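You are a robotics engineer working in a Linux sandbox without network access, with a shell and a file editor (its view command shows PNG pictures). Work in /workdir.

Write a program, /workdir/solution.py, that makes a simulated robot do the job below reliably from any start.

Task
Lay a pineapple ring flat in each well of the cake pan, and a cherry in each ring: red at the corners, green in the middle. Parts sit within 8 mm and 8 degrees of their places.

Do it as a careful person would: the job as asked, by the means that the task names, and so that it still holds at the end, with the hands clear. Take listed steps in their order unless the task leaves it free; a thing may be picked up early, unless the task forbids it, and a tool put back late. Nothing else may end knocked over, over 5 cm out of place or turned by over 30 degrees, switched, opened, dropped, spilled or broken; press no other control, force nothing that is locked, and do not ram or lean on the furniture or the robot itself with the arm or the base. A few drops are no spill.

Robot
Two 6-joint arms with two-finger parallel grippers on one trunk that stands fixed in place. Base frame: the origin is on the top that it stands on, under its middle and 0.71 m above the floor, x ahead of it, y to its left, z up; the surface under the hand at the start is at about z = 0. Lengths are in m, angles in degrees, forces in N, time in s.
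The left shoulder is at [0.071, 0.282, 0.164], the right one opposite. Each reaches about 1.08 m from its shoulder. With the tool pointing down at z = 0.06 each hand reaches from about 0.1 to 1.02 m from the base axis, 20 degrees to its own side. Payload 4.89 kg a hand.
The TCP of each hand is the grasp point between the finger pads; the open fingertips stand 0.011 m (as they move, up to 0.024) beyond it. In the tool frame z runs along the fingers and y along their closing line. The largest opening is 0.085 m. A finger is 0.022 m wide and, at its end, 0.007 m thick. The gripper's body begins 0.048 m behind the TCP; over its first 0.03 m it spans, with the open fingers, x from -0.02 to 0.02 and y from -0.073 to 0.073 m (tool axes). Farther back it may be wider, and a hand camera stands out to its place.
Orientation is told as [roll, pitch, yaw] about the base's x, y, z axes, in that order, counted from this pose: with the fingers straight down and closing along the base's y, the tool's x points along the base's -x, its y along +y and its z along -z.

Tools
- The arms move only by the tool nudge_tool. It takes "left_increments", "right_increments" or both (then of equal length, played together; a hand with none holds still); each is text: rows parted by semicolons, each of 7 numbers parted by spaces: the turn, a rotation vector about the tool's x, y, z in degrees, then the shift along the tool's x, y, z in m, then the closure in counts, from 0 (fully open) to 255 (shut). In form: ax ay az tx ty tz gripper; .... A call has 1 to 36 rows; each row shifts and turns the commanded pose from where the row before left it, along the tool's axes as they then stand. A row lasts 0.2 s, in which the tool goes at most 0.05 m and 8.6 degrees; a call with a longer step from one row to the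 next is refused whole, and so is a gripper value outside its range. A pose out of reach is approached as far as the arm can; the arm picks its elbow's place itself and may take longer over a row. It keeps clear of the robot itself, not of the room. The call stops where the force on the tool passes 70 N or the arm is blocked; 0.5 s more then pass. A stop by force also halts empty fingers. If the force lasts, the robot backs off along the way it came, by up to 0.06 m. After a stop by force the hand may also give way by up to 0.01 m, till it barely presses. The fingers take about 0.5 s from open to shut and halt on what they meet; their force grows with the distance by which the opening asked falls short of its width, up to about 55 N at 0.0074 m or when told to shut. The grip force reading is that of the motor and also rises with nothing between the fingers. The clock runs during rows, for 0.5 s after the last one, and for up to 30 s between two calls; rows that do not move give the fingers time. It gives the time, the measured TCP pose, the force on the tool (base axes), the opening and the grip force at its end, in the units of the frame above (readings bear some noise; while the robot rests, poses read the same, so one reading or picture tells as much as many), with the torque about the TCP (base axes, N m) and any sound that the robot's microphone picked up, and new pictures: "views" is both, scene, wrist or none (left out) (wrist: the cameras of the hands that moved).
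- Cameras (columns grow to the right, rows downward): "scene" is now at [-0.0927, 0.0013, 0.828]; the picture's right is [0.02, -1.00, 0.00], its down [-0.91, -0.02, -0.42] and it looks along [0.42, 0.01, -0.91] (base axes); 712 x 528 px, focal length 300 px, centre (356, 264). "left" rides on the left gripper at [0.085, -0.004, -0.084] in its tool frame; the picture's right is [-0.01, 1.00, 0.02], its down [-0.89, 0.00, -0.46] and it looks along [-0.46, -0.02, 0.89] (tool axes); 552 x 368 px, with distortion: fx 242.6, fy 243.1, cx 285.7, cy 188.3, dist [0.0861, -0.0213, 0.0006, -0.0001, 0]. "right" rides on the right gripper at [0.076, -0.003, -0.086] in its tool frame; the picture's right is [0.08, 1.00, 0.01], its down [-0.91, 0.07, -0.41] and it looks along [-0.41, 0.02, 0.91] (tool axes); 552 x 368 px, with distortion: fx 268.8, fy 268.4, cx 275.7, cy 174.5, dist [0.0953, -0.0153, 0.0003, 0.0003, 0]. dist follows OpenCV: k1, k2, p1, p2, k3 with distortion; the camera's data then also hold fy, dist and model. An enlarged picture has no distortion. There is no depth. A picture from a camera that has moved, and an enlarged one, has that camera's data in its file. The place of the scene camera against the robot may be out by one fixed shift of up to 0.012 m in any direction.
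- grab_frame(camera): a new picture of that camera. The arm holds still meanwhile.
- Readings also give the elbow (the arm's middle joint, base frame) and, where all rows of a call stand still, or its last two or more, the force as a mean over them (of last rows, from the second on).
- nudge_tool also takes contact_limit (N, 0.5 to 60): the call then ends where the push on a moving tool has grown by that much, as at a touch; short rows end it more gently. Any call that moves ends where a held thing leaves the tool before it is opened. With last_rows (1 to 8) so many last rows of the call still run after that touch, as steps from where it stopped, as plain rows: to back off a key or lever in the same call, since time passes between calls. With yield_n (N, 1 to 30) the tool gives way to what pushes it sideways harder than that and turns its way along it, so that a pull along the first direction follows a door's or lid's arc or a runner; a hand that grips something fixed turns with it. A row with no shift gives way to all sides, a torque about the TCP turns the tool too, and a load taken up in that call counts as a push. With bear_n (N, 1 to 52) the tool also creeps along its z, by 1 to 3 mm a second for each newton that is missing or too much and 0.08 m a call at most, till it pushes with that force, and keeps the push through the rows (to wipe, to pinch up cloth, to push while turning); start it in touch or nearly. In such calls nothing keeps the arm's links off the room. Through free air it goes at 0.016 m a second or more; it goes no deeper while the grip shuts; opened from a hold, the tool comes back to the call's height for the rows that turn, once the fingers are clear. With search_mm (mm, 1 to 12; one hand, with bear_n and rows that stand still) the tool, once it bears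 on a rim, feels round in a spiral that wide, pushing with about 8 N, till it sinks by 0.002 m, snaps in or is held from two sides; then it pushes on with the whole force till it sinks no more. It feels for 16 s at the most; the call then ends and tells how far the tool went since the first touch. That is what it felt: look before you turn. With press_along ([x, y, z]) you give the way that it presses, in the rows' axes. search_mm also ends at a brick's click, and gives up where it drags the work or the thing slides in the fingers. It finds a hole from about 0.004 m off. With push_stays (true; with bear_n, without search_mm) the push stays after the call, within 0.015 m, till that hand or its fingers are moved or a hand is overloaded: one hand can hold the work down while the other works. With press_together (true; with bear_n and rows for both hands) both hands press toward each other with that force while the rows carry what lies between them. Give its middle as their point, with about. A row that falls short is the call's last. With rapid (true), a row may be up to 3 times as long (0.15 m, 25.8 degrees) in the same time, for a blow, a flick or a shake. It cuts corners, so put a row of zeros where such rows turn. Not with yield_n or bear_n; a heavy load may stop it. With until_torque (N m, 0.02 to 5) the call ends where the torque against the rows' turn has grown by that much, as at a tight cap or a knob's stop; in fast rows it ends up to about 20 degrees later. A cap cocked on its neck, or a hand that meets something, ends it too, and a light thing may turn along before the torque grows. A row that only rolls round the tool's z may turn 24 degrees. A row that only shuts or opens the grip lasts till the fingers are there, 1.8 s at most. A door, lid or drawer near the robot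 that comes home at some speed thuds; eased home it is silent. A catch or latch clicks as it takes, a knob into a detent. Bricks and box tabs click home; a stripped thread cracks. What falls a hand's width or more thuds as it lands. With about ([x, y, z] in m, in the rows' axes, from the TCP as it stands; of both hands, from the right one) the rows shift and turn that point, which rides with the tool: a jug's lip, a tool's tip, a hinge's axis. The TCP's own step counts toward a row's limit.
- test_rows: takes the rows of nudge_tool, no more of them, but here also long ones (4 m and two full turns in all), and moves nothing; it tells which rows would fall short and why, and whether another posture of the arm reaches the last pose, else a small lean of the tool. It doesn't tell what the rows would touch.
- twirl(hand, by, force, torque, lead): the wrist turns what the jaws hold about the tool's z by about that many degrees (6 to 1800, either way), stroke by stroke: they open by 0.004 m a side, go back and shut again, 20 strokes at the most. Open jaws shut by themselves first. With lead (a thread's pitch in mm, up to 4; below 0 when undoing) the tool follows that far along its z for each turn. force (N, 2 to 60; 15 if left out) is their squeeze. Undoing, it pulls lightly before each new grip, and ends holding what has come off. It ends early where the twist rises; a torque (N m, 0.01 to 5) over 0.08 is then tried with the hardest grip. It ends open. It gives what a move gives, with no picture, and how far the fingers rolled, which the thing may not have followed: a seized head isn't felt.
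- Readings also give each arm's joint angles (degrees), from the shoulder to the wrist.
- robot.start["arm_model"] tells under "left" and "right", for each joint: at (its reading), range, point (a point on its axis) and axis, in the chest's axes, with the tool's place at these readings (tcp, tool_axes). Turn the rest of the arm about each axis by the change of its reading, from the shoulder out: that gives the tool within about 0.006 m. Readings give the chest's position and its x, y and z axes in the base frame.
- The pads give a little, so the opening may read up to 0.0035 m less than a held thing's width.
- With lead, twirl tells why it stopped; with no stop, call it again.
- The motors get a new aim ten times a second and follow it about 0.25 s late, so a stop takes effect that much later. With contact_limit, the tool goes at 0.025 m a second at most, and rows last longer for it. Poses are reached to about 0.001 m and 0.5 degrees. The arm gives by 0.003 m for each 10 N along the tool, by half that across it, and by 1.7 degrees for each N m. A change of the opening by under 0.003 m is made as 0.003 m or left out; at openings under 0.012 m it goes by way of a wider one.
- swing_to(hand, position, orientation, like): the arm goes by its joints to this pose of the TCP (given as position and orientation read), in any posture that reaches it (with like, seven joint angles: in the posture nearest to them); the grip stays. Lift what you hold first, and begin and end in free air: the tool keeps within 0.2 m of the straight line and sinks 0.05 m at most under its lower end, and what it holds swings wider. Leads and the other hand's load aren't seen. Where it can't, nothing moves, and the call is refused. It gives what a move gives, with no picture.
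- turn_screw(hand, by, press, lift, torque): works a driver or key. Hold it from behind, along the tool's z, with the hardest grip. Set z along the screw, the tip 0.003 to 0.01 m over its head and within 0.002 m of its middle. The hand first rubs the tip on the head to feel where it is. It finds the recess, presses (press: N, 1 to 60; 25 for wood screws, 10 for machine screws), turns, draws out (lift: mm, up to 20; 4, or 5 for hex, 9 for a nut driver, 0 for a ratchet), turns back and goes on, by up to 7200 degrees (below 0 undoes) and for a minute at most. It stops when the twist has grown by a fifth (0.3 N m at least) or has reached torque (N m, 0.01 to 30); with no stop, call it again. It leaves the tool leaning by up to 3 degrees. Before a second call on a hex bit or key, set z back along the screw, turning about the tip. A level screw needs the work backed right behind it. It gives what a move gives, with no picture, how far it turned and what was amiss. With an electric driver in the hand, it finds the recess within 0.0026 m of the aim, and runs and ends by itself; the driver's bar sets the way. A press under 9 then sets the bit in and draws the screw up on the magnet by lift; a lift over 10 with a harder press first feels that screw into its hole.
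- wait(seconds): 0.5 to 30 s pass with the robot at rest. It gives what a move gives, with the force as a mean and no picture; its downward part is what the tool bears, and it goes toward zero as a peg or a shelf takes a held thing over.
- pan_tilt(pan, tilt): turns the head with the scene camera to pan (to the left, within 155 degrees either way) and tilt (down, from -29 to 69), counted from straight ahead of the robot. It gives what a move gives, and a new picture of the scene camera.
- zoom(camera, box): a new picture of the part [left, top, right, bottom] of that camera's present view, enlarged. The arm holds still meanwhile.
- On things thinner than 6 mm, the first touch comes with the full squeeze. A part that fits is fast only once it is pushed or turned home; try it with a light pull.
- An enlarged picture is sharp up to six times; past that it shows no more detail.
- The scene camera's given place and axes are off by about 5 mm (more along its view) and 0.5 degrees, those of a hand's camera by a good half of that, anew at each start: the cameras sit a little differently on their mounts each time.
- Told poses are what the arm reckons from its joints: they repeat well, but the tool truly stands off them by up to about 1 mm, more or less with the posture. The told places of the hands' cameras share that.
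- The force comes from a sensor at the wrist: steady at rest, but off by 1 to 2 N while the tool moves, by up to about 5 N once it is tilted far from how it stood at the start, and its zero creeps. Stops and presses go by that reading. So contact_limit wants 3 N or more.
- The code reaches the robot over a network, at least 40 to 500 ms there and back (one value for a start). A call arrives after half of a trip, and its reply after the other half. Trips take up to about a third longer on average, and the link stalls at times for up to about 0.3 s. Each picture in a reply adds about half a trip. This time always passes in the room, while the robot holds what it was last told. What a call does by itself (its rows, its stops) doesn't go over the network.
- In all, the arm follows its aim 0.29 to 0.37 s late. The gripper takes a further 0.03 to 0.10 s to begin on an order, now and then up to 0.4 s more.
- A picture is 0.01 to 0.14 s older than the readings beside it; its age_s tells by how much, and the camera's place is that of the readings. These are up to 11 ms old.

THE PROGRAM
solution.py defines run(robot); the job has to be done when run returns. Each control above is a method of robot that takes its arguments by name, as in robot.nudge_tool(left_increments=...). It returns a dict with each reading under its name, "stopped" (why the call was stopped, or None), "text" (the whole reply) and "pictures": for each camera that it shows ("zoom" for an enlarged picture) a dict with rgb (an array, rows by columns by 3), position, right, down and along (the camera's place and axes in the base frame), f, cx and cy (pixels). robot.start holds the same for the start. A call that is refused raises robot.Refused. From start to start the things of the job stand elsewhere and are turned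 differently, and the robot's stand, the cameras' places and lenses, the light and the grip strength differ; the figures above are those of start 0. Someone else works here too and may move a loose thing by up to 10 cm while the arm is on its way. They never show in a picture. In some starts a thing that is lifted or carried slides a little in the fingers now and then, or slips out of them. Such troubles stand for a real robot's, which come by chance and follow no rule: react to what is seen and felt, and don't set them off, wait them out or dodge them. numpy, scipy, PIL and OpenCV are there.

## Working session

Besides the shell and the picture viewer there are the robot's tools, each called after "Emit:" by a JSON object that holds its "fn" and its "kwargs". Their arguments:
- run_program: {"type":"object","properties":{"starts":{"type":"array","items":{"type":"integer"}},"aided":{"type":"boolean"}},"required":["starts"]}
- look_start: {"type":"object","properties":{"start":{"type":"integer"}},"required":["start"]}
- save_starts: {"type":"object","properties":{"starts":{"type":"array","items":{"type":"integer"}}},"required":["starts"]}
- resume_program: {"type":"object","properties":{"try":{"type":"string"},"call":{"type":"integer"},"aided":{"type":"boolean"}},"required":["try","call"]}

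Start 0 reads:
clock: 0.0
left_position: [0.5024, 0.3204, 0.2601]
left_orientation: [0.0, 0.0, -0.1]
left_contact_force: [0.0, 0.0, 0.0]
left_ft_torque: [0.0, 0.0, 0.0]
left_width: 0.0852
left_grasp_force: 0.1
left_joint angles: [-4.5, -6.7, 0.0, 109.1, 102.3, 90.0, -4.5]
left_elbow: [0.011, 0.4089, 0.5859]
right_position: [0.5401, -0.1523, 0.2872]
right_orientation: [0.0, 0.0, -0.1]
right_contact_force: [0.0, 0.0, 0.0]
right_ft_torque: [0.0, 0.0, 0.0]
right_width: 0.0852
right_grasp_force: 0.1
right_joint angles: [15.1, 6.1, 0.0, 92.3, 98.4, 90.0, 15.1]
right_elbow: [0.102, -0.4009, 0.5871]
chest position: [0.0001, 0.0002, 0.1641]
chest axes: [[1.0, -0.0003, 0.0], [0.0003, 1.0, 0.0], [0.0, 0.0, 1.0]]
head pan, tilt: [1.1, 65.0]
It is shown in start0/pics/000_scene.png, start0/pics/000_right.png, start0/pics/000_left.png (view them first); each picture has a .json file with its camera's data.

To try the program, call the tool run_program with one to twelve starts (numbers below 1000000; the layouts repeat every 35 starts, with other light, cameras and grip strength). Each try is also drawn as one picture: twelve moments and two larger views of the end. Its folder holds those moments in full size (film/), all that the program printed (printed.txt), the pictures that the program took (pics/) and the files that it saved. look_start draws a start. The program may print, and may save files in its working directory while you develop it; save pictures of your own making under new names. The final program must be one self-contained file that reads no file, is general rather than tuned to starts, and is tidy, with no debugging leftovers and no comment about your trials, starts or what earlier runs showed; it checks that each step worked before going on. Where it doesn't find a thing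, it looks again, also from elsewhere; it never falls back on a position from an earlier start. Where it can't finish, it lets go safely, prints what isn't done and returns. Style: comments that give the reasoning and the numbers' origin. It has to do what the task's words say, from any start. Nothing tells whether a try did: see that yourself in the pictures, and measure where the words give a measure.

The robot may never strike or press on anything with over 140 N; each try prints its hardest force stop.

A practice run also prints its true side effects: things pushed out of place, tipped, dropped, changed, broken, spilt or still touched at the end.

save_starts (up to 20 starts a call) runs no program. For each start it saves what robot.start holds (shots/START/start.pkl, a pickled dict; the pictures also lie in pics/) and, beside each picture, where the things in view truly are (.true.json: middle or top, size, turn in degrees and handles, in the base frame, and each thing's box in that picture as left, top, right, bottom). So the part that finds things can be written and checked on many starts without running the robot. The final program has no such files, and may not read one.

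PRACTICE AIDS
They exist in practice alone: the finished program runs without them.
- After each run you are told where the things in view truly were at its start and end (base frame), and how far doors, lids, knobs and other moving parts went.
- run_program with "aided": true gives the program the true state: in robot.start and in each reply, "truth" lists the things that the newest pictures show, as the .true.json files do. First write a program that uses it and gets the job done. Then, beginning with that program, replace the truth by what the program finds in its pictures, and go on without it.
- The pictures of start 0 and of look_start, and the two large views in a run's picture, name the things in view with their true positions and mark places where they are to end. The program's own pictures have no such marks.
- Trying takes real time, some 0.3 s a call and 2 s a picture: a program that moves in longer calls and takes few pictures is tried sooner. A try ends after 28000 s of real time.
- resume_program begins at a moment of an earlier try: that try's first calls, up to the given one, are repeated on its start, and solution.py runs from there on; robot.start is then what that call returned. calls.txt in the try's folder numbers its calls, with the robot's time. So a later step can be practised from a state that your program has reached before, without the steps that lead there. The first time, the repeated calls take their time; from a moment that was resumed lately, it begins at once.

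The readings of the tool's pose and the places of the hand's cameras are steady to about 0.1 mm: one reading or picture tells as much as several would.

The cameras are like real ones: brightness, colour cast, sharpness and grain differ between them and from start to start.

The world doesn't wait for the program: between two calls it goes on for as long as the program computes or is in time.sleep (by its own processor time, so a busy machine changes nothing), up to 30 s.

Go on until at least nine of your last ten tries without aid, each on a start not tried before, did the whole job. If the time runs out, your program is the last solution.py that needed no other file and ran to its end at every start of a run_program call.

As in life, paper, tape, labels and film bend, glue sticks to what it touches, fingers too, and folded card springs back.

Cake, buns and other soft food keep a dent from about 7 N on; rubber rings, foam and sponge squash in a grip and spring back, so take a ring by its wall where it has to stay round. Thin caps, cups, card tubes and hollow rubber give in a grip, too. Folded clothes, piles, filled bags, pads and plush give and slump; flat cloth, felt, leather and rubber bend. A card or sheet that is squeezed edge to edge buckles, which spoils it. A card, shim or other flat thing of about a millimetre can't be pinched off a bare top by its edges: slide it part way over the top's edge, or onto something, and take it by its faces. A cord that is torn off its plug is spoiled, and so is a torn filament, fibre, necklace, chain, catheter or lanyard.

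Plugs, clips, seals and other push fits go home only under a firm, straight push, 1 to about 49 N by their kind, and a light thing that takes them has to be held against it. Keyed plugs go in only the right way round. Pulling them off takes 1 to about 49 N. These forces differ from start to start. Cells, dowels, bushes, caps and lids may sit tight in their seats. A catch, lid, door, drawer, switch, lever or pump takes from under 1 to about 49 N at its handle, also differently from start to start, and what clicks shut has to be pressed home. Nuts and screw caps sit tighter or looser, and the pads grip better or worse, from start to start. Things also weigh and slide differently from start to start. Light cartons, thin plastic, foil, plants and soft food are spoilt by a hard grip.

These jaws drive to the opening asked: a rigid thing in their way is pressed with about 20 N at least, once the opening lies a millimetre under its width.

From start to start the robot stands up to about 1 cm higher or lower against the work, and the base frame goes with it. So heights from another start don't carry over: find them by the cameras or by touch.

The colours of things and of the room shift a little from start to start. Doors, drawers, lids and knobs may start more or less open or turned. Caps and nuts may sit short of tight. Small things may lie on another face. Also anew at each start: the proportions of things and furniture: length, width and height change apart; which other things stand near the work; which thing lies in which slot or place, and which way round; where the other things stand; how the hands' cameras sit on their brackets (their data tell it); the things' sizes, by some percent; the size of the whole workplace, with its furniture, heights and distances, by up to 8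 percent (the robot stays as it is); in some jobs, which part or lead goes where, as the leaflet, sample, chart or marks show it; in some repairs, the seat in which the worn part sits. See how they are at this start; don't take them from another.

```bash
cd /workdir; ls -laR . | head -50; for f in start0/pics/*.json; do echo $f; cat $f; echo; done; nproc; free -g; python3 -V
```

```text
.:
total 16
drwxr-xr-x  4 agent agent 4096 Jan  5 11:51 .
drwxr-xr-x 22 root  root  4096 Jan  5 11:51 ..
drwxr-xr-x  2 agent agent 4096 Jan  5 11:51 pics
drwxr-xr-x  3 agent agent 4096 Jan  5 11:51 start0

./pics:
total 8
drwxr-xr-x 2 agent agent 4096 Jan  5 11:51 .
drwxr-xr-x 4 agent agent 4096 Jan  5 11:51 ..

./start0:
total 12
drwxr-xr-x 3 agent agent 4096 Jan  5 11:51 .
drwxr-xr-x 4 agent agent 4096 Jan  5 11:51 ..
drwxr-xr-x 2 agent agent 4096 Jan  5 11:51 pics

./start0/pics:
total 1112
drwxr-xr-x 2 agent agent   4096 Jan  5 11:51 .
drwxr-xr-x 3 agent agent   4096 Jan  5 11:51 ..
-rw-r--r-- 1 agent agent    276 Jan  1  1970 000_left.json
-rw-r--r-- 1 agent agent 299122 Jan  1  1970 000_left.png
-rw-r--r-- 1 agent agent    273 Jan  1  1970 000_right.json
-rw-r--r-- 1 agent agent 263877 Jan  1  1970 000_right.png
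-rw-r--r-- 1 agent agent    197 Jan  1  1970 000_scene.json
-rw-r--r-- 1 agent agent 548087 Jan  1  1970 000_scene.png
start0/pics/000_left.json
{"position": [0.418, 0.3164, 0.344], "right": [0.0154, 0.9998, -0.0147], "down": [0.8892, -0.007, 0.4575], "along": [0.4573, -0.0201, -0.8891], "f": 242.6, "cx": 285.7, "cy": 188.3, "fy": 243.1, "dist": [0.0861, -0.0213, 0.0006, -0.0001, 0], "model": "radial", "age_s": 0.017}
start0/pics/000_right.json
{"position": [0.4641, -0.1546, 0.3737], "right": [-0.0752, 0.9971, -0.01], "down": [0.9081, 0.0726, 0.4125], "along": [0.412, 0.022, -0.9109], "f": 268.8, "cx": 275.7, "cy": 174.5, "fy": 268.4, "dist": [0.0953, -0.0153, 0.0003, 0.0003, 0], "model": "radial", "age_s": 0.05}
start0/pics/000_scene.json
{"position": [-0.0927, 0.0013, 0.828], "right": [0.0183, -0.9998, 0.0], "down": [-0.9059, -0.0166, -0.4233], "along": [0.4232, 0.0078, -0.906], "f": 300.3, "cx": 356.0, "cy": 264.0, "age_s": 0.037}
2
               total        used        free      shared  buff/cache   available
Mem:               3           0           3           0           0           3
Swap:              0           0           0
Python 3.13.15
```

View /workdir/start0/pics/000_scene.png

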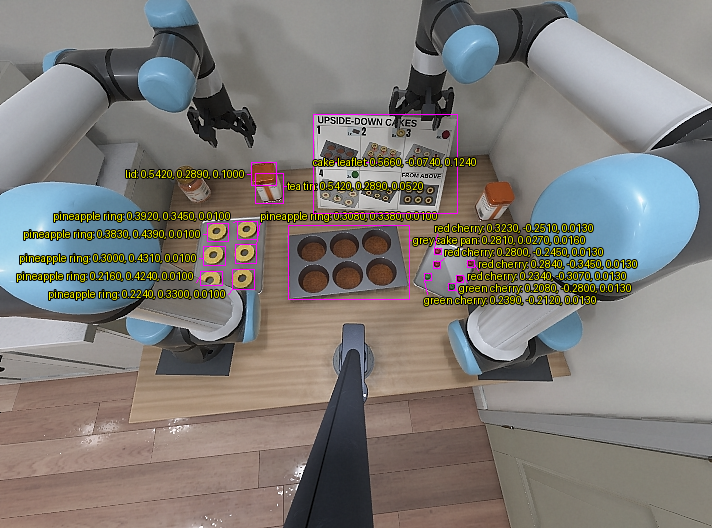

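View /workdir/start0/pics/000_right.png

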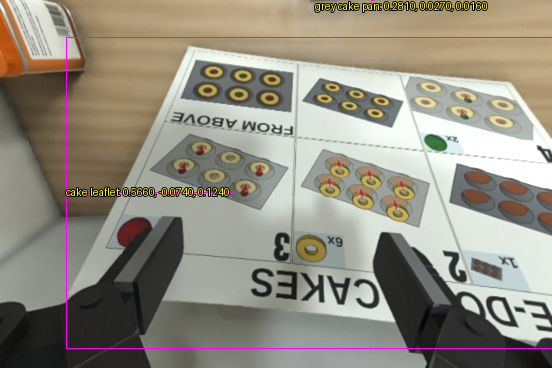

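View /workdir/start0/pics/000_left.png

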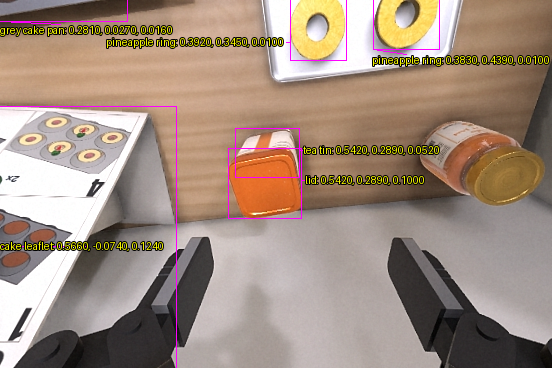

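Emit:
{"fn": "save_starts", "kwargs": {"starts": [0,1,2,3,4,5,6,7,8,9,10,11,12,13,14,15,16,17,18,19]}}

```text
shots/0: start.pkl, pics/000_scene.true.json, pics/000_right.true.json, pics/000_left.true.json
shots/1: start.pkl, pics/000_scene.true.json, pics/000_right.true.json, pics/000_left.true.json
shots/2: start.pkl, pics/000_scene.true.json, pics/000_right.true.json, pics/000_left.true.json
shots/3: start.pkl, pics/000_scene.true.json, pics/000_right.true.json, pics/000_left.true.json
shots/4: start.pkl, pics/000_scene.true.json, pics/000_right.true.json, pics/000_left.true.json
shots/5: start.pkl, pics/000_scene.true.json, pics/000_right.true.json, pics/000_left.true.json
shots/6: start.pkl, pics/000_scene.true.json, pics/000_right.true.json, pics/000_left.true.json
shots/7: start.pkl, pics/000_scene.true.json, pics/000_right.true.json, pics/000_left.true.json
shots/8: start.pkl, pics/000_scene.true.json, pics/000_right.true.json, pics/000_left.true.json
shots/9: start.pkl, pics/000_scene.true.json, pics/000_right.true.json, pics/000_left.true.json
shots/10: start.pkl, pics/000_scene.true.json, pics/000_right.true.json, pics/000_left.true.json
shots/11: start.pkl, pics/000_scene.true.json, pics/000_right.true.json, pics/000_left.true.json
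shots/12: start.pkl, pics/000_scene.true.json, pics/000_right.true.json, pics/000_left.true.json
shots/13: start.pkl, pics/000_scene.true.json, pics/000_right.true.json, pics/000_left.true.json
shots/14: start.pkl, pics/000_scene.true.json, pics/000_right.true.json, pics/000_left.true.json
shots/15: start.pkl, pics/000_scene.true.json, pics/000_right.true.json, pics/000_left.true.json
shots/16: start.pkl, pics/000_scene.true.json, pics/000_right.true.json, pics/000_left.true.json
shots/17: start.pkl, pics/000_scene.true.json, pics/000_right.true.json, pics/000_left.true.json
shots/18: start.pkl, pics/000_scene.true.json, pics/000_right.true.json, pics/000_left.true.json
shots/19: start.pkl, pics/000_scene.true.json, pics/000_right.true.json, pics/000_left.true.json
```

Emit:
{"fn": "look_start", "kwargs": {"start": 1}}

```text
clock: 0.0
left_position: [0.5297, 0.1859, 0.348]
left_orientation: [0.0, 0.0, 0.0]
left_contact_force: [0.0, 0.0, 0.0]
left_ft_torque: [0.0, 0.0, 0.0]
left_width: 0.0851
left_grasp_force: 0.0
left_joint angles: [11.7, 2.1, 0.0, 87.8, 89.8, 90.0, 11.7]
left_elbow: [0.074, 0.41, 0.589]
right_position: [0.4784, -0.2949, 0.3332]
right_orientation: [0.0, 0.0, -0.1]
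right_contact_force: [0.0, 0.0, 0.0]
right_ft_torque: [0.0, 0.0, 0.0]
right_width: 0.0851
right_grasp_force: 0.1
right_joint angles: [-1.2, -10.3, 0.0, 101.3, 91.0, 90.0, -1.1]
right_elbow: [-0.0159, -0.4109, 0.5819]
chest position: [-0.0, 0.0001, 0.164]
chest axes: [[1.0, 0.0, 0.0], [0.0, 1.0, 0.0], [0.0, 0.0, 1.0]]
head pan, tilt: [-5.3, 59.9]
pictures: runs/002_start1/pics/000_scene.png, runs/002_start1/pics/000_right.png, runs/002_start1/pics/000_left.png
```

Emit:
{"fn": "save_starts", "kwargs": {"starts": [20,21,22,23,24,25,26,27,28,29,30,31,32,33,34]}}

```text
shots/20: start.pkl, pics/000_scene.true.json, pics/000_right.true.json, pics/000_left.true.json
shots/21: start.pkl, pics/000_scene.true.json, pics/000_right.true.json, pics/000_left.true.json
shots/22: start.pkl, pics/000_scene.true.json, pics/000_right.true.json, pics/000_left.true.json
shots/23: start.pkl, pics/000_scene.true.json, pics/000_right.true.json, pics/000_left.true.json
shots/24: start.pkl, pics/000_scene.true.json, pics/000_right.true.json, pics/000_left.true.json
shots/25: start.pkl, pics/000_scene.true.json, pics/000_right.true.json, pics/000_left.true.json
shots/26: start.pkl, pics/000_scene.true.json, pics/000_right.true.json, pics/000_left.true.json
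shots/27: start.pkl, pics/000_scene.true.json, pics/000_right.true.json, pics/000_left.true.json
shots/28: start.pkl, pics/000_scene.true.json, pics/000_right.true.json, pics/000_left.true.json
shots/29: start.pkl, pics/000_scene.true.json, pics/000_right.true.json, pics/000_left.true.json
shots/30: start.pkl, pics/000_scene.true.json, pics/000_right.true.json, pics/000_left.true.json
shots/31: start.pkl, pics/000_scene.true.json, pics/000_right.true.json, pics/000_left.true.json
shots/32: start.pkl, pics/000_scene.true.json, pics/000_right.true.json, pics/000_left.true.json
shots/33: start.pkl, pics/000_scene.true.json, pics/000_right.true.json, pics/000_left.true.json
shots/34: start.pkl, pics/000_scene.true.json, pics/000_right.true.json, pics/000_left.true.json
```

```bash
cd /workdir; ls shots/0 shots/0/pics; cat shots/0/pics/000_scene.true.json; echo; python3 -c "
import pickle
d=pickle.load(open('shots/0/start.pkl','rb'))
for k,v in d.items():
    if k=='pictures':
        for c,p in v.items(): print(c,{a:(b if a!='rgb' else (b.shape,b.dtype)) for a,b in p.items()})
    else: print(k,repr(v))
"; pip list 2>/dev/null
```

```text
shots/0:
pics
start.pkl

shots/0/pics:
000_left.json
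000_left.png
000_left.true.json
000_right.json
000_right.png
000_right.true.json
000_scene.json
000_scene.png
000_scene.true.json
{"time_s": 0.0, "things": [{"name": "grey cake pan", "centre": [0.281, 0.027, 0.016], "size": [0.336, 0.204, 0.033], "yaw": -83.0, "tilt": 0, "foot_top_z": [0.0, 0.032], "box": [288, 225, 409, 299]}, {"name": "pineapple ring", "centre": [0.216, 0.424, 0.01], "size": [0.058, 0.058, 0.013], "yaw": 95.0, "tilt": 0, "foot_top_z": [0.003, 0.017], "box": [200, 271, 222, 285]}, {"name": "pineapple ring", "centre": [0.224, 0.33, 0.01], "size": [0.058, 0.058, 0.013], "yaw": 142.0, "tilt": 0, "foot_top_z": [0.003, 0.017], "box": [232, 269, 254, 289]}, {"name": "pineapple ring", "centre": [0.3, 0.431, 0.01], "size": [0.058, 0.058, 0.013], "yaw": -171.0, "tilt": 0, "foot_top_z": [0.003, 0.017], "box": [203, 246, 225, 265]}, {"name": "pineapple ring", "centre": [0.308, 0.338, 0.01], "size": [0.058, 0.058, 0.013], "yaw": -124.0, "tilt": 0, "foot_top_z": [0.003, 0.017], "box": [235, 244, 256, 263]}, {"name": "pineapple ring", "centre": [0.383, 0.439, 0.01], "size": [0.058, 0.058, 0.013], "yaw": -77.0, "tilt": 0, "foot_top_z": [0.003, 0.017], "box": [207, 223, 228, 241]}, {"name": "pineapple ring", "centre": [0.392, 0.345, 0.01], "size": [0.058, 0.058, 0.013], "yaw": -30.0, "tilt": 0, "foot_top_z": [0.003, 0.017], "box": [237, 221, 257, 239]}, {"name": "red cherry", "centre": [0.284, -0.345, 0.013], "size": [0.021, 0.02, 0.019], "yaw": -78.0, "tilt": 0, "foot_top_z": [0.003, 0.023], "box": [467, 260, 474, 267]}, {"name": "green cherry", "centre": [0.239, -0.212, 0.013], "size": [0.021, 0.02, 0.019], "yaw": -114.0, "tilt": 0, "foot_top_z": [0.003, 0.023], "box": [424, 273, 431, 280]}, {"name": "red cherry", "centre": [0.28, -0.245, 0.013], "size": [0.021, 0.02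, 0.019], "yaw": -29.0, "tilt": 0, "foot_top_z": [0.003, 0.023], "box": [433, 261, 440, 268]}, {"name": "red cherry", "centre": [0.323, -0.251, 0.013], "size": [0.021, 0.02, 0.019], "yaw": 83.0, "tilt": 0, "foot_top_z": [0.003, 0.023], "box": [434, 248, 441, 254]}, {"name": "green cherry", "centre": [0.208, -0.28, 0.013], "size": [0.021, 0.02, 0.019], "yaw": 21.0, "tilt": 0, "foot_top_z": [0.003, 0.023], "box": [448, 283, 455, 290]}, {"name": "red cherry", "centre": [0.234, -0.307, 0.013], "size": [0.021, 0.02, 0.019], "yaw": -95.0, "tilt": 0, "foot_top_z": [0.003, 0.023], "box": [456, 275, 463, 282]}, {"name": "lid", "centre": [0.542, 0.289, 0.1], "size": [0.076, 0.076, 0.017], "yaw": 101.0, "tilt": 0, "foot_top_z": [0.091, 0.108], "box": [251, 162, 276, 185]}, {"name": "tea tin", "centre": [0.542, 0.289, 0.052], "size": [0.069, 0.069, 0.106], "yaw": 101.0, "tilt": 0, "foot_top_z": [0.0, 0.105], "box": [255, 173, 283, 203]}, {"name": "cake leaflet", "centre": [0.566, -0.074, 0.124], "size": [0.396, 0.181, 0.25], "yaw": -92.0, "tilt": 0, "foot_top_z": [0.0, 0.249], "box": [313, 114, 457, 213]}]}
stopped None
text 'clock: 0.0\nleft_position: [0.5024, 0.3204, 0.2601]\nleft_orientation: [0.0, 0.0, -0.1]\nleft_contact_force: [0.0, 0.0, 0.0]\nleft_ft_torque: [0.0, 0.0, 0.0]\nleft_width: 0.0852\nleft_grasp_force: 0.1\nleft_joint angles: [-4.5, -6.7, 0.0, 109.1, 102.3, 90.0, -4.5]\nleft_elbow: [0.011, 0.4089, 0.5859]\nright_position: [0.5401, -0.1523, 0.2872]\nright_orientation: [0.0, 0.0, -0.1]\nright_contact_force: [0.0, 0.0, 0.0]\nright_ft_torque: [0.0, 0.0, 0.0]\nright_width: 0.0852\nright_grasp_force: 0.1\nright_joint angles: [15.1, 6.1, 0.0, 92.3, 98.4, 90.0, 15.1]\nright_elbow: [0.102, -0.4009, 0.5871]\nchest position: [0.0001, 0.0002, 0.1641]\nchest axes: [[1.0, -0.0003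, 0.0], [0.0003, 1.0, 0.0], [0.0, 0.0, 1.0]]\nhead pan, tilt: [1.1, 65.0]'
clock 0.0
left_position [0.5024, 0.3204, 0.2601]
left_orientation [0.0, 0.0, -0.1]
left_contact_force [0.0, 0.0, 0.0]
left_ft_torque [0.0, 0.0, 0.0]
left_width 0.0852
left_grasp_force 0.1
left_joint angles [-4.5, -6.7, 0.0, 109.1, 102.3, 90.0, -4.5]
left_elbow [0.011, 0.4089, 0.5859]
right_position [0.5401, -0.1523, 0.2872]
right_orientation [0.0, 0.0, -0.1]
right_contact_force [0.0, 0.0, 0.0]
right_ft_torque [0.0, 0.0, 0.0]
right_width 0.0852
right_grasp_force 0.1
right_joint angles [15.1, 6.1, 0.0, 92.3, 98.4, 90.0, 15.1]
right_elbow [0.102, -0.4009, 0.5871]
chest position [0.0001, 0.0002, 0.1641]
chest axes [[1.0, -0.0003, 0.0], [0.0003, 1.0, 0.0], [0.0, 0.0, 1.0]]
head pan, tilt [1.1, 65.0]
scene {'position': array([-0.0927,  0.0013,  0.828 ]), 'right': array([ 0.0183, -0.9998,  0.    ]), 'down': array([-0.9059, -0.0166, -0.4233]), 'along': array([ 0.4232,  0.0078, -0.906 ]), 'f': 300.3, 'cx': 356.0, 'cy': 264.0, 'age_s': 0.037, 'rgb': ((528, 712, 3), dtype('uint8'))}
right {'position': array([ 0.4641, -0.1546,  0.3737]), 'right': array([-0.0752,  0.9971, -0.01  ]), 'down': array([0.9081, 0.0726, 0.4125]), 'along': array([ 0.412 ,  0.022 , -0.9109]), 'f': 268.8, 'cx': 275.7, 'cy': 174.5, 'fy': 268.4, 'dist': array([ 0.0953, -0.0153,  0.0003,  0.0003,  0.    ]), 'model': 'radial', 'age_s': 0.05, 'rgb': ((368, 552, 3), dtype('uint8'))}
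left {'position': array([0.418 , 0.3164, 0.344 ]), 'right': array([ 0.0154,  0.9998, -0.0147]), 'down': array([ 0.8892, -0.007 ,  0.4575]), 'along': array([ 0.4573, -0.0201, -0.8891]), 'f': 242.6, 'cx': 285.7, 'cy': 188.3, 'fy': 243.1, 'dist': array([ 0.0861, -0.0213,  0.0006, -0.0001,  0.    ]), 'model': 'radial', 'age_s': 0.017, 'rgb': ((368, 552, 3), dtype('uint8'))}
arm_model {'left': {'at': [-4.51, -6.73, 0.0, 109.07, 102.33, 90.0, -4.55], 'range': [[-170.0, 170.0], [-95.0, 112.0], [0.0, 0.0], [2.0, 164.0], [-66.0, 273.0], [-170.0, 170.0], [-175.0, 175.0]], 'point': [[0.06, 0.42, 0.0], [0.0709, 0.2824, 0.0], [0.0709, 0.2824, 0.0], [0.0109, 0.4091, 0.4221], [0.3926, 0.4392, 0.3384], [0.4026, 0.3126, 0.3384], [0.5023, 0.3205, 0.2384]], 'axis': [[0.0, 0.0, -1.0], [-0.0787, 0.9969, 0.0], [0.0, 0.0, 0.0], [-0.0787, 0.9969, 0.0], [0.0787, -0.9969, 0.0], [0.9969, 0.0787, -0.0001], [0.0001, 0.0, 1.0]], 'slides': [False, False, False, False, False, False, False], 'tcp': [0.5023, 0.3205, 0.0963], 'tool_axes': [[-1.0, 0.0006, 0.0001], [0.0006, 1.0, 0.0], [-0.0001, 0.0, -1.0]]}, 'right': {'at': [15.05, 6.14, 0.0, 92.25, 98.39, 89.95, 15.11], 'range': [[-170.0, 170.0], [-95.0, 112.0], [0.0, 0.0], [2.0, 164.0], [-66.0, 273.0], [-170.0, 170.0], [-175.0, 175.0]], 'point': [[0.06, -0.42, 0.0], [0.0242, -0.2867, 0.0], [0.0242, -0.2867, 0.0], [0.1021, -0.4014, 0.4226], [0.4766, -0.3007, 0.3654], [0.4436, -0.1781, 0.3654], [0.5401, -0.152, 0.2654]], 'axis': [[0.0, 0.0, 1.0], [-0.2597, 0.9657, 0.0], [0.0, 0.0, 0.0], [-0.2597, 0.9657, 0.0], [0.2597, -0.9657, 0.0], [-0.9657, -0.2597, 0.0001], [-0.0003, 0.0008, -1.0]], 'slides': [False, False, False, False, False, False, False], 'tcp': [0.5401, -0.1519, 0.1234], 'tool_axes': [[-1.0, 0.001, 0.0003], [0.001, 1.0, 0.0008], [-0.0003, 0.0008, -1.0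]]}}
```

View /workdir/runs/002_start1/pics/000_scene.png

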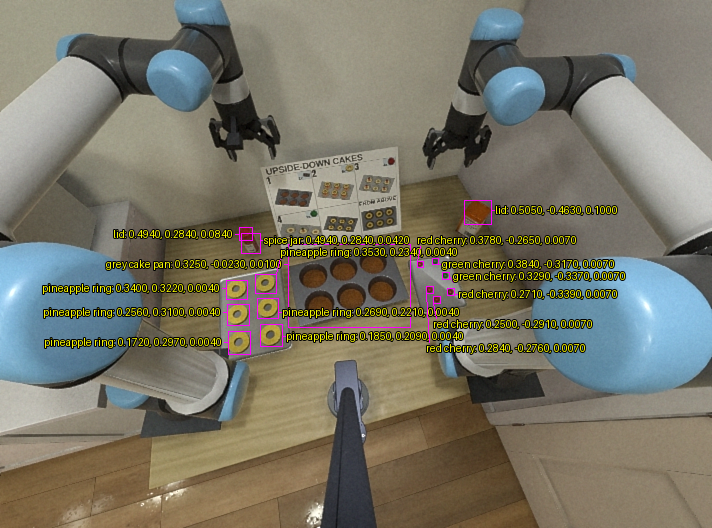

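```bash
cd /workdir; mkdir -p my; cat > my/ov.py <<'E'
import pickle,json,numpy as np,cv2
ims=[]
for s in range(35):
    d=pickle.load(open(f'shots/{s}/start.pkl','rb'))
    T=json.load(open(f'shots/{s}/pics/000_scene.true.json'))['things']
    pan=[t for t in T if 'pan' in t['name']]
    R=[t for t in T if 'ring' in t['name']]
    C=[t for t in T if 'cherry' in t['name']]
    L=[t for t in T if 'leaflet' in t['name']]
    O=[t for t in T if t not in pan+R+C+L]
    rc=np.array([t['centre'] for t in R]);cc=np.array([t['centre'] for t in C])
    print(s,pan[0]['name'],pan[0]['centre'],pan[0]['size'],pan[0]['yaw'],pan[0]['foot_top_z'],'head',d['head pan, tilt'])
    print('   R',len(R),R[0]['size'],R[0]['foot_top_z'],rc.min(0)[:2],rc.max(0)[:2],'C',len(C),sum('red' in t['name'] for t in C),C[0]['size'],cc.min(0)[:2],cc.max(0)[:2])
    print('   L',[(t['centre'],t['size'],t['yaw']) for t in L],[(t['name'],t['centre'][:2],t['foot_top_z'][1]) for t in O if t['name']!='lid'], d['left_position'],d['right_position'])
    im=d['pictures']['scene']['rgb'][100:400,130:580].copy()
    cv2.putText(im,str(s),(5,25),0,0.8,(255,0,0),2)
    ims.append(im)
ims.append(ims[0]*0)
for k in range(3):
    g=np.vstack([np.hstack(ims[k*12+r*3:k*12+r*3+3]) for r in range(4)])
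    cv2.imwrite(f'my/ov{k}.png',g[...,::-1])
E
python3 my/ov.py
```

```text
0 grey cake pan [0.281, 0.027, 0.016] [0.336, 0.204, 0.033] -83.0 [0.0, 0.032] head [1.1, 65.0]
   R 6 [0.058, 0.058, 0.013] [0.003, 0.017] [0.216 0.33 ] [0.392 0.439] C 6 4 [0.021, 0.02, 0.019] [ 0.208 -0.345] [ 0.323 -0.212]
   L [([0.566, -0.074, 0.124], [0.396, 0.181, 0.25], -92.0)] [('tea tin', [0.542, 0.289], 0.105)] [0.5024, 0.3204, 0.2601] [0.5401, -0.1523, 0.2872]
1 grey cake pan [0.325, -0.023, 0.01] [0.335, 0.203, 0.031] -80.0 [-0.006, 0.025] head [-5.3, 59.9]
   R 6 [0.058, 0.058, 0.013] [-0.002, 0.011] [0.172 0.209] [0.353 0.322] C 6 4 [0.021, 0.02, 0.018] [ 0.25  -0.339] [ 0.384 -0.265]
   L [] [('spice jar', [0.494, 0.284], 0.089)] [0.5297, 0.1859, 0.348] [0.4784, -0.2949, 0.3332]
2 grey cake pan [0.219, -0.085, 0.013] [0.29, 0.175, 0.03] 48.0 [-0.002, 0.028] head [-9.0, 68.2]
   R 6 [0.05, 0.05, 0.012] [0.0, 0.015] [0.197 0.166] [0.38  0.288] C 6 4 [0.018, 0.018, 0.018] [ 0.207 -0.41 ] [ 0.332 -0.312]
   L [([0.507, -0.105, 0.126], [0.383, 0.191, 0.257], -102.0)] [('tea tin', [0.614, 0.263], 0.098)] [0.5572, 0.0666, 0.2795] [0.4651, -0.3138, 0.3266]
3 grey cake pan [0.243, -0.016, 0.005] [0.325, 0.197, 0.029] -161.0 [-0.009, 0.02] head [-5.4, 63.7]
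   R 6 [0.056, 0.056, 0.012] [-0.006, 0.007] [0.066 0.173] [0.253 0.322] C 6 4 [0.021, 0.02, 0.017] [ 0.203 -0.348] [ 0.338 -0.255]
   L [([0.495, 0.102, 0.125], [0.413, 0.179, 0.269], -75.0)] [('small steel tray', [0.278, -0.292], -0.002)] [0.5095, 0.2351, 0.3459] [0.5248, -0.1974, 0.2385]
4 grey cake pan [0.281, 0.029, 0.012] [0.294, 0.178, 0.032] -93.0 [-0.004, 0.028] head [8.6, 64.8]
   R 6 [0.051, 0.051, 0.013] [-0.002, 0.014] [0.192 0.272] [0.367 0.371] C 6 4 [0.019, 0.018, 0.019] [ 0.221 -0.358] [ 0.358 -0.279]
   L [([0.542, -0.083, 0.12], [0.431, 0.169, 0.249], -92.0)] [('large steel tray', [0.279, 0.321], 0.004), ('small steel tray', [0.294, -0.317], 0.004)] [0.5032, 0.2476, 0.2628] [0.5222, -0.2029, 0.2928]
5 grey cake pan [0.315, -0.008, 0.007] [0.308, 0.187, 0.03] -129.0 [-0.007, 0.022] head [4.9, 64.6]
   R 6 [0.053, 0.053, 0.012] [-0.004, 0.009] [0.202 0.246] [0.394 0.348] C 1 0 [0.02, 0.019, 0.018] [ 0.196 -0.275] [ 0.196 -0.275]
   L [([0.585, 0.031, 0.115], [0.389, 0.178, 0.246], -90.0)] [('stoneware crock', [0.434, -0.281], 0.095), ('spice jar', [0.558, 0.422], 0.085), ('small steel tray', [0.269, -0.297], 0.0), ('large steel tray', [0.298, 0.297], 0.0)] [0.6185, 0.2545, 0.2765] [0.5291, -0.1868, 0.2991]
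6 grey cake pan [0.311, -0.036, 0.011] [0.342, 0.207, 0.029] 137.0 [-0.003, 0.026] head [-3.3, 64.7]
   R 6 [0.059, 0.059, 0.012] [0.0, 0.012] [0.246 0.237] [0.44  0.346] C 4 3 [0.022, 0.021, 0.017] [ 0.227 -0.379] [ 0.3  -0.32]
   L [([0.611, -0.025, 0.125], [0.408, 0.185, 0.255], -93.0)] [('tea tin', [0.599, -0.392], 0.114), ('tea tin', [0.424, -0.398], 0.114)] [0.5221, 0.2055, 0.3344] [0.5181, -0.315, 0.3274]
7 grey cake pan [0.301, 0.001, 0.012] [0.358, 0.217, 0.035] 175.0 [-0.005, 0.03] head [8.8, 65.0]
   R 6 [0.062, 0.062, 0.014] [-0.001, 0.014] [0.196 0.34 ] [0.407 0.493] C 6 4 [0.023, 0.022, 0.021] [ 0.254 -0.358] [ 0.377 -0.233]
   L [([0.632, -0.029, 0.131], [0.429, 0.197, 0.271], -87.0)] [('large steel tray', [0.302, 0.416], 0.004), ('tumbler', [0.585, -0.43], 0.094)] [0.4857, 0.2806, 0.3074] [0.5212, -0.2081, 0.3396]
8 grey cake pan [0.271, -0.123, 0.008] [0.306, 0.185, 0.03] -98.0 [-0.006, 0.023] head [-3.0, 65.9]
   R 6 [0.053, 0.053, 0.012] [-0.003, 0.01] [0.181 0.127] [0.374 0.276] C 6 4 [0.019, 0.019, 0.018] [ 0.282 -0.471] [ 0.39 -0.39]
   L [([0.523, -0.053, 0.112], [0.375, 0.172, 0.237], -95.0)] [('spice jar', [0.517, -0.493], 0.087)] [0.5604, 0.0177, 0.3272] [0.4538, -0.4575, 0.2555]
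9 grey cake pan [0.368, -0.003, 0.012] [0.364, 0.221, 0.032] -94.0 [-0.004, 0.028] head [4.6, 62.7]
   R 6 [0.063, 0.063, 0.013] [0.0, 0.013] [0.181 0.286] [0.391 0.435] C 6 4 [0.023, 0.022, 0.019] [ 0.251 -0.373] [ 0.405 -0.281]
   L [] [('spice jar', [0.533, 0.306], 0.1), ('tumbler', [0.546, -0.317], 0.091)] [0.53, 0.1845, 0.3033] [0.5263, -0.1952, 0.2958]
10 grey cake pan [0.348, -0.052, 0.014] [0.32, 0.194, 0.035] -73.0 [-0.003, 0.032] head [-0.1, 62.1]
   R 6 [0.055, 0.055, 0.014] [-0.001, 0.017] [0.235 0.231] [0.446 0.353] C 6 4 [0.02, 0.019, 0.021] [ 0.361 -0.377] [ 0.514 -0.289]
   L [] [('spice jar', [0.612, -0.45], 0.101), ('tumbler', [0.643, 0.319], 0.093)] [0.5839, 0.2338, 0.2757] [0.6703, -0.4187, 0.2506]
11 grey cake pan [0.301, -0.11, 0.008] [0.332, 0.201, 0.032] 8.0 [-0.008, 0.024] head [2.7, 66.0]
   R 6 [0.057, 0.057, 0.013] [-0.005, 0.011] [0.087 0.163] [0.297 0.284] C 6 4 [0.021, 0.02, 0.019] [ 0.264 -0.421] [ 0.42  -0.332]
   L [([0.588, -0.02, 0.137], [0.458, 0.21, 0.29], -80.0)] [('small steel tray', [0.338, -0.388], 0.0)] [0.5493, 0.1124, 0.3275] [0.4918, -0.4561, 0.3054]
12 grey cake pan [0.31, 0.084, 0.01] [0.357, 0.216, 0.035] -92.0 [-0.008, 0.027] head [6.8, 62.8]
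   R 6 [0.062, 0.062, 0.014] [-0.005, 0.012] [0.239 0.372] [0.446 0.483] C 6 4 [0.023, 0.022, 0.021] [ 0.281 -0.328] [ 0.419 -0.224]Traceback (most recent call last):
  File "/workdir/my/ov.py", line 14, in <module>
    print('   L',[(t['centre'],t['size'],t['yaw']) for t in L],[(t['name'],t['centre'][:2],t['foot_top_z'][1]) for t in O if t['name']!='lid'], d['left_position'],d['right_position'])
                                                                                           ~^^^^^^^^^^^^^^
KeyError: 'foot_top_z'
```

View /workdir/my/ov0.png

```text
The path /workdir/my/ov0.png does not exist. Please provide a valid path.
```

View /workdir/my/ov1.png

```text
The path /workdir/my/ov1.png does not exist. Please provide a valid path.
```

View /workdir/my/ov2.png

```text
The path /workdir/my/ov2.png does not exist. Please provide a valid path.
```

```bash
cd /workdir; sed -i "s/t\['foot_top_z'\]\[1\]) for t in O/t.get('foot_top_z',t)) for t in O/; s/t\['centre'\]\[:2\],t.get/t.get('centre'),t.get/" my/ov.py; python3 my/ov.py | tail -n +37
```

```text
12 grey cake pan [0.31, 0.084, 0.01] [0.357, 0.216, 0.035] -92.0 [-0.008, 0.027] head [6.8, 62.8]
   R 6 [0.062, 0.062, 0.014] [-0.005, 0.012] [0.239 0.372] [0.446 0.483] C 6 4 [0.023, 0.022, 0.021] [ 0.281 -0.328] [ 0.419 -0.224]
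   L [] [('microwave start button', [0.222, 0.807, 0.221], {'name': 'microwave start button', 'centre': [0.222, 0.807, 0.221], 'handles': [[0.221, 0.807, 0.221]], 'moves': 'slides', 'axis': [1.0, 0.01, 0.0], 'now': -0.0, 'shut_open': [0.0, 0.002]}), ('spice jar', [0.168, 0.61, 0.045], [-0.008, 0.097])] [0.2128, 0.6308, 0.3236] [0.5817, -0.1335, 0.3067]
13 grey cake pan [0.313, -0.146, 0.011] [0.303, 0.184, 0.031] -101.0 [-0.004, 0.027] head [-6.4, 62.2]
   R 6 [0.052, 0.052, 0.013] [-0.001, 0.012] [0.293 0.177] [0.475 0.282] C 5 3 [0.019, 0.018, 0.018] [ 0.232 -0.418] [ 0.329 -0.373]
   L [([0.593, -0.151, 0.123], [0.426, 0.187, 0.254], -93.0)] [('spice jar', [0.33, -0.565, 0.043], [-0.004, 0.091])] [0.5611, 0.0021, 0.3491] [0.4121, -0.3809, 0.2998]
14 grey cake pan [0.29, -0.014, 0.012] [0.3, 0.182, 0.03] 151.0 [-0.004, 0.027] head [-3.7, 65.5]
   R 6 [0.052, 0.052, 0.012] [-0.001, 0.014] [0.185 0.207] [0.37  0.304] C 3 2 [0.019, 0.018, 0.018] [ 0.355 -0.347] [ 0.397 -0.259]
   L [([0.584, -0.045, 0.127], [0.413, 0.17, 0.261], -89.0)] [('spice jar', [0.555, -0.391, 0.043], [-0.004, 0.09]), ('small steel tray', [0.342, -0.308, 0.0], [-0.004, 0.004]), ('large steel tray', [0.278, 0.256, 0.0], [-0.004, 0.004])] [0.523, 0.2035, 0.3347] [0.5457, -0.3183, 0.2931]
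15 grey cake pan [0.239, -0.097, 0.01] [0.317, 0.192, 0.031] -148.0 [-0.005, 0.026] head [-4.4, 63.4]
   R 6 [0.055, 0.055, 0.012] [-0.003, 0.013] [0.257 0.15 ] [0.437 0.257] C 6 4 [0.02, 0.019, 0.018] [ 0.25  -0.378] [ 0.37  -0.321]
   L [([0.587, -0.112, 0.122], [0.401, 0.184, 0.254], -95.0)] [('large steel tray', [0.347, 0.204, -0.001], [-0.005, 0.003]), ('small steel tray', [0.315, -0.354, -0.001], [-0.005, 0.003])] [0.5591, 0.0505, 0.267] [0.5584, -0.3723, 0.2855]
16 grey cake pan [0.382, 0.02, 0.017] [0.364, 0.221, 0.035] -85.0 [0.0, 0.035] head [13.6, 62.7]
   R 5 [0.063, 0.063, 0.014] [0.004, 0.019] [0.203 0.325] [0.407 0.435] C 6 4 [0.023, 0.022, 0.021] [ 0.281 -0.34 ] [ 0.406 -0.263]
   L [([0.64, -0.012, 0.143], [0.452, 0.207, 0.285], -83.0)] [('small steel tray', [0.355, -0.289, 0.004], [0.0, 0.008]), ('large steel tray', [0.305, 0.385, 0.004], [0.0, 0.009])] [0.6189, 0.3531, 0.3192] [0.5419, -0.1456, 0.2968]
17 grey cake pan [0.326, -0.076, 0.011] [0.354, 0.214, 0.034] -178.0 [-0.006, 0.028] head [3.7, 63.7]
   R 6 [0.061, 0.061, 0.014] [-0.003, 0.014] [0.157 0.191] [0.375 0.316] C 6 4 [0.023, 0.021, 0.02] [ 0.243 -0.367] [ 0.393 -0.258]
   L [([0.641, -0.078, 0.135], [0.459, 0.186, 0.281], -85.0)] [('large steel tray', [0.266, 0.254, -0.002], [-0.006, 0.002]), ('small steel tray', [0.324, -0.309, -0.002], [-0.006, 0.003])] [0.5304, 0.1826, 0.3277] [0.6253, -0.3291, 0.3038]
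18 grey cake pan [0.289, -0.02, 0.012] [0.35, 0.212, 0.034] 164.0 [-0.005, 0.029] head [0.9, 65.2]
   R 6 [0.06, 0.06, 0.014] [-0.003, 0.014] [0.278 0.219] [0.469 0.333] C 5 4 [0.022, 0.021, 0.02] [ 0.203 -0.389] [ 0.296 -0.3  ]
   L [([0.621, -0.082, 0.138], [0.454, 0.208, 0.287], -97.0)] [('small steel tray', [0.24, -0.342, -0.001], [-0.005, 0.003]), ('large steel tray', [0.374, 0.276, -0.001], [-0.005, 0.003])] [0.609, 0.1251, 0.2894] [0.4745, -0.2994, 0.3127]
19 grey cake pan [0.262, -0.075, 0.01] [0.345, 0.209, 0.033] 160.0 [-0.007, 0.027] head [-9.9, 65.1]
   R 6 [0.06, 0.06, 0.014] [-0.004, 0.013] [0.264 0.198] [0.456 0.306] C 6 4 [0.022, 0.021, 0.02] [ 0.202 -0.471] [ 0.335 -0.373]
   L [([0.636, -0.117, 0.132], [0.44, 0.202, 0.278], -92.0)] [('tumbler', [0.379, -0.602, 0.041], [-0.007, 0.089]), ('small steel tray', [0.273, -0.418, -0.003], [-0.007, 0.001])] [0.5864, 0.1183, 0.2531] [0.2029, -0.6337, 0.2475]
20 grey cake pan [0.266, 0.008, 0.009] [0.357, 0.216, 0.037] -91.0 [-0.009, 0.028] head [-1.8, 68.8]
   R 6 [0.062, 0.062, 0.015] [-0.007, 0.012] [0.243 0.268] [0.451 0.419] C 6 4 [0.023, 0.022, 0.022] [ 0.223 -0.385] [ 0.344 -0.264]
   L [] [('tumbler', [0.591, -0.351, 0.04], [-0.009, 0.09]), ('tea tin', [0.427, -0.458, 0.052], [-0.009, 0.112])] [0.4974, 0.2597, 0.3349] [0.4903, -0.2724, 0.34]
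21 grey cake pan [0.349, -0.016, 0.013] [0.368, 0.223, 0.036] -99.0 [-0.005, 0.031] head [-6.7, 60.6]
   R 6 [0.063, 0.063, 0.014] [-0.001, 0.014] [0.335 0.263] [0.546 0.401] C 6 4 [0.023, 0.022, 0.021] [ 0.156 -0.344] [ 0.267 -0.244]
   L [([0.6, -0.181, 0.133], [0.436, 0.2, 0.276], -99.0)] [('spice jar', [0.657, 0.171, 0.048], [-0.005, 0.101])] [0.5881, 0.2843, 0.3372] [0.5296, -0.184, 0.3079]
22 grey cake pan [0.359, 0.033, 0.017] [0.377, 0.229, 0.037] 83.0 [-0.001, 0.035] head [13.0, 61.6]
   R 5 [0.065, 0.065, 0.015] [0.002, 0.02] [0.253 0.359] [0.464 0.491] C 6 4 [0.024, 0.023, 0.022] [ 0.328 -0.355] [ 0.453 -0.257]
   L [([0.659, 0.125, 0.134], [0.428, 0.196, 0.271], -80.0)] [('tea tin', [0.641, -0.333, 0.06], [-0.001, 0.121]), ('small steel tray', [0.403, -0.299, 0.003], [-0.001, 0.007])] [0.6463, 0.3824, 0.3265] [0.5781, -0.1638, 0.294]
23 grey cake pan [0.334, -0.085, 0.013] [0.354, 0.214, 0.034] -92.0 [-0.005, 0.03] head [-2.9, 64.1]
   R 6 [0.061, 0.061, 0.014] [-0.001, 0.014] [0.199 0.191] [0.399 0.335] C 6 4 [0.023, 0.021, 0.02] [ 0.281 -0.439] [ 0.427 -0.356]
   L [([0.643, -0.111, 0.125], [0.409, 0.188, 0.258], -88.0)] [('spice jar', [0.635, -0.466, 0.047], [-0.005, 0.098])] [0.616, 0.0889, 0.2742] [0.5256, -0.4386, 0.297]
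24 grey cake pan [0.264, -0.013, 0.007] [0.34, 0.206, 0.03] -93.0 [-0.008, 0.022] head [-4.6, 59.7]
   R 6 [0.059, 0.059, 0.012] [-0.006, 0.009] [0.226 0.26 ] [0.422 0.357] C 5 4 [0.022, 0.021, 0.018] [ 0.239 -0.359] [ 0.361 -0.293]
   L [([0.594, 0.018, 0.127], [0.429, 0.197, 0.271], -91.0)] [('small steel tray', [0.299, -0.327, -0.005], [-0.008, -0.001]), ('large steel tray', [0.324, 0.308, -0.004], [-0.008, -0.001])] [0.5416, 0.1467, 0.3387] [0.5292, -0.2858, 0.276]
25 grey cake pan [0.359, -0.116, 0.014] [0.32, 0.194, 0.031] -170.0 [-0.002, 0.029] head [-1.9, 62.0]
   R 6 [0.055, 0.055, 0.013] [0.002, 0.016] [0.146 0.134] [0.359 0.315] C 6 4 [0.02, 0.019, 0.018] [ 0.472 -0.395] [ 0.605 -0.28 ]
   L [([0.636, 0.069, 0.134], [0.428, 0.196, 0.27], -78.0)] [('spice jar', [0.672, -0.458, 0.05], [-0.002, 0.102])] [0.5265, 0.1935, 0.326] [0.6019, -0.3344, 0.3497]
26 grey cake pan [0.296, 0.051, 0.01] [0.324, 0.196, 0.029] 96.0 [-0.005, 0.025] head [18.7, 58.0]
   R 4 [0.056, 0.056, 0.012] [-0.001, 0.011] [0.277 0.349] [0.362 0.439] C 6 4 [0.021, 0.02, 0.017] [ 0.321 -0.288] [ 0.454 -0.223]
   L [([0.567, 0.084, 0.119], [0.419, 0.181, 0.248], -81.0)] [('large steel tray', [0.277, 0.393, -0.001], [-0.005, 0.003]), ('small steel tray', [0.385, -0.272, -0.001], [-0.005, 0.003])] [0.5469, 0.4275, 0.2631] [0.5553, -0.0842, 0.3438]
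27 grey cake pan [0.269, 0.011, 0.007] [0.35, 0.212, 0.033] 83.0 [-0.009, 0.024] head [2.8, 65.2]
   R 6 [0.061, 0.061, 0.013] [-0.006, 0.009] [0.24  0.282] [0.444 0.381] C 6 4 [0.022, 0.021, 0.02] [ 0.185 -0.376] [ 0.333 -0.285]
   L [([0.575, -0.122, 0.123], [0.424, 0.212, 0.263], -105.0)] [('tea tin', [0.692, 0.226, 0.05], [-0.009, 0.108])] [0.5873, 0.2022, 0.3085] [0.5878, -0.226, 0.3031]
28 grey cake pan [0.357, 0.039, 0.01] [0.349, 0.212, 0.034] 118.0 [-0.007, 0.027] head [9.1, 65.0]
   R 6 [0.06, 0.06, 0.014] [-0.005, 0.012] [0.244 0.364] [0.454 0.499] C 6 4 [0.022, 0.021, 0.02] [ 0.212 -0.336] [ 0.372 -0.255]
   L [([0.611, 0.117, 0.128], [0.429, 0.197, 0.271], -78.0)] [('spice jar', [0.575, -0.248, 0.046], [-0.007, 0.1])] [0.4854, 0.2818, 0.3205] [0.5761, -0.1851, 0.3006]
29 grey cake pan [0.265, -0.03, 0.006] [0.32, 0.194, 0.03] -4.0 [-0.009, 0.021] head [15.7, 58.1]
   R 6 [0.055, 0.055, 0.012] [-0.007, 0.008] [0.16  0.162] [0.37  0.307] C 6 4 [0.02, 0.019, 0.018] [ 0.221 -0.316] [ 0.335 -0.248]
   L [([0.594, -0.061, 0.124], [0.42, 0.193, 0.265], -86.0)] [('spice jar', [0.42, -0.262, 0.038], [-0.009, 0.086])] [0.533, 0.1758, 0.332] [0.5553, -0.2432, 0.2791]
30 grey cake pan [0.366, -0.04, 0.015] [0.326, 0.197, 0.032] -19.0 [-0.001, 0.031] head [-3.3, 61.7]
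   R 6 [0.056, 0.056, 0.013] [0.003, 0.017] [0.361 0.273] [0.578 0.393] C 6 4 [0.021, 0.02, 0.019] [ 0.287 -0.415] [ 0.413 -0.263]
   L [([0.679, -0.029, 0.132], [0.419, 0.192, 0.265], -92.0)] [('large steel tray', [0.47, 0.333, 0.004], [-0.001, 0.008]), ('small steel tray', [0.331, -0.344, 0.004], [-0.001, 0.008])] [0.5281, 0.1892, 0.3419] [0.609, -0.3473, 0.2526]
31 grey cake pan [0.391, -0.071, 0.013] [0.338, 0.205, 0.031] -88.0 [-0.002, 0.029] head [-15.2, 54.5]
   R 6 [0.058, 0.058, 0.013] [0.0, 0.016] [0.199 0.188] [0.41  0.296] C 2 1 [0.022, 0.02, 0.018] [ 0.253 -0.381] [ 0.33  -0.379]
   L [([0.635, -0.021, 0.132], [0.464, 0.205, 0.269], -87.0)] [('stoneware crock', [0.516, -0.578, 0.055], [-0.002, 0.113]), ('small steel tray', [0.325, -0.404, 0.002], [-0.002, 0.006])] [0.6408, 0.092, 0.2843] [0.6225, -0.3655, 0.2911]
32 grey cake pan [0.368, -0.12, 0.016] [0.329, 0.199, 0.032] -78.0 [0.0, 0.032] head [-12.4, 64.0]
   R 6 [0.057, 0.057, 0.013] [0.003, 0.019] [0.177 0.148] [0.408 0.286] C 4 3 [0.021, 0.02, 0.019] [ 0.318 -0.493] [ 0.445 -0.436]
   L [([0.644, -0.066, 0.141], [0.448, 0.205, 0.283], -89.0)] [('small steel tray', [0.384, -0.465, 0.004], [0.0, 0.009]), ('large steel tray', [0.293, 0.217, 0.004], [0.0, 0.009])] [0.4745, 0.0144, 0.2871] [0.1681, -0.6358, 0.2699]
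33 grey cake pan [0.324, -0.075, 0.006] [0.31, 0.188, 0.03] -155.0 [-0.009, 0.021] head [-0.9, 64.3]
   R 6 [0.054, 0.054, 0.012] [-0.006, 0.009] [0.201 0.135] [0.404 0.3  ] C 6 4 [0.02, 0.019, 0.018] [ 0.25  -0.347] [ 0.384 -0.271]
   L [([0.634, 0.008, 0.119], [0.405, 0.186, 0.256], -78.0)] [('spice jar', [0.724, -0.299, 0.041], [-0.009, 0.091])] [0.5383, 0.1581, 0.2538] [0.6713, -0.3318, 0.2815]
34 grey cake pan [0.271, 0.044, 0.012] [0.368, 0.223, 0.036] -38.0 [-0.006, 0.03] head [10.5, 65.4]
   R 6 [0.064, 0.064, 0.014] [-0.003, 0.013] [0.292 0.344] [0.484 0.438] C 6 4 [0.023, 0.022, 0.021] [ 0.277 -0.343] [ 0.427 -0.244]
   L [([0.638, 0.004, 0.137], [0.468, 0.203, 0.286], -90.0)] [('small steel tray', [0.369, -0.313, -0.002], [-0.006, 0.002])] [0.4917, 0.2703, 0.3428] [0.5205, -0.2086, 0.3082]
```

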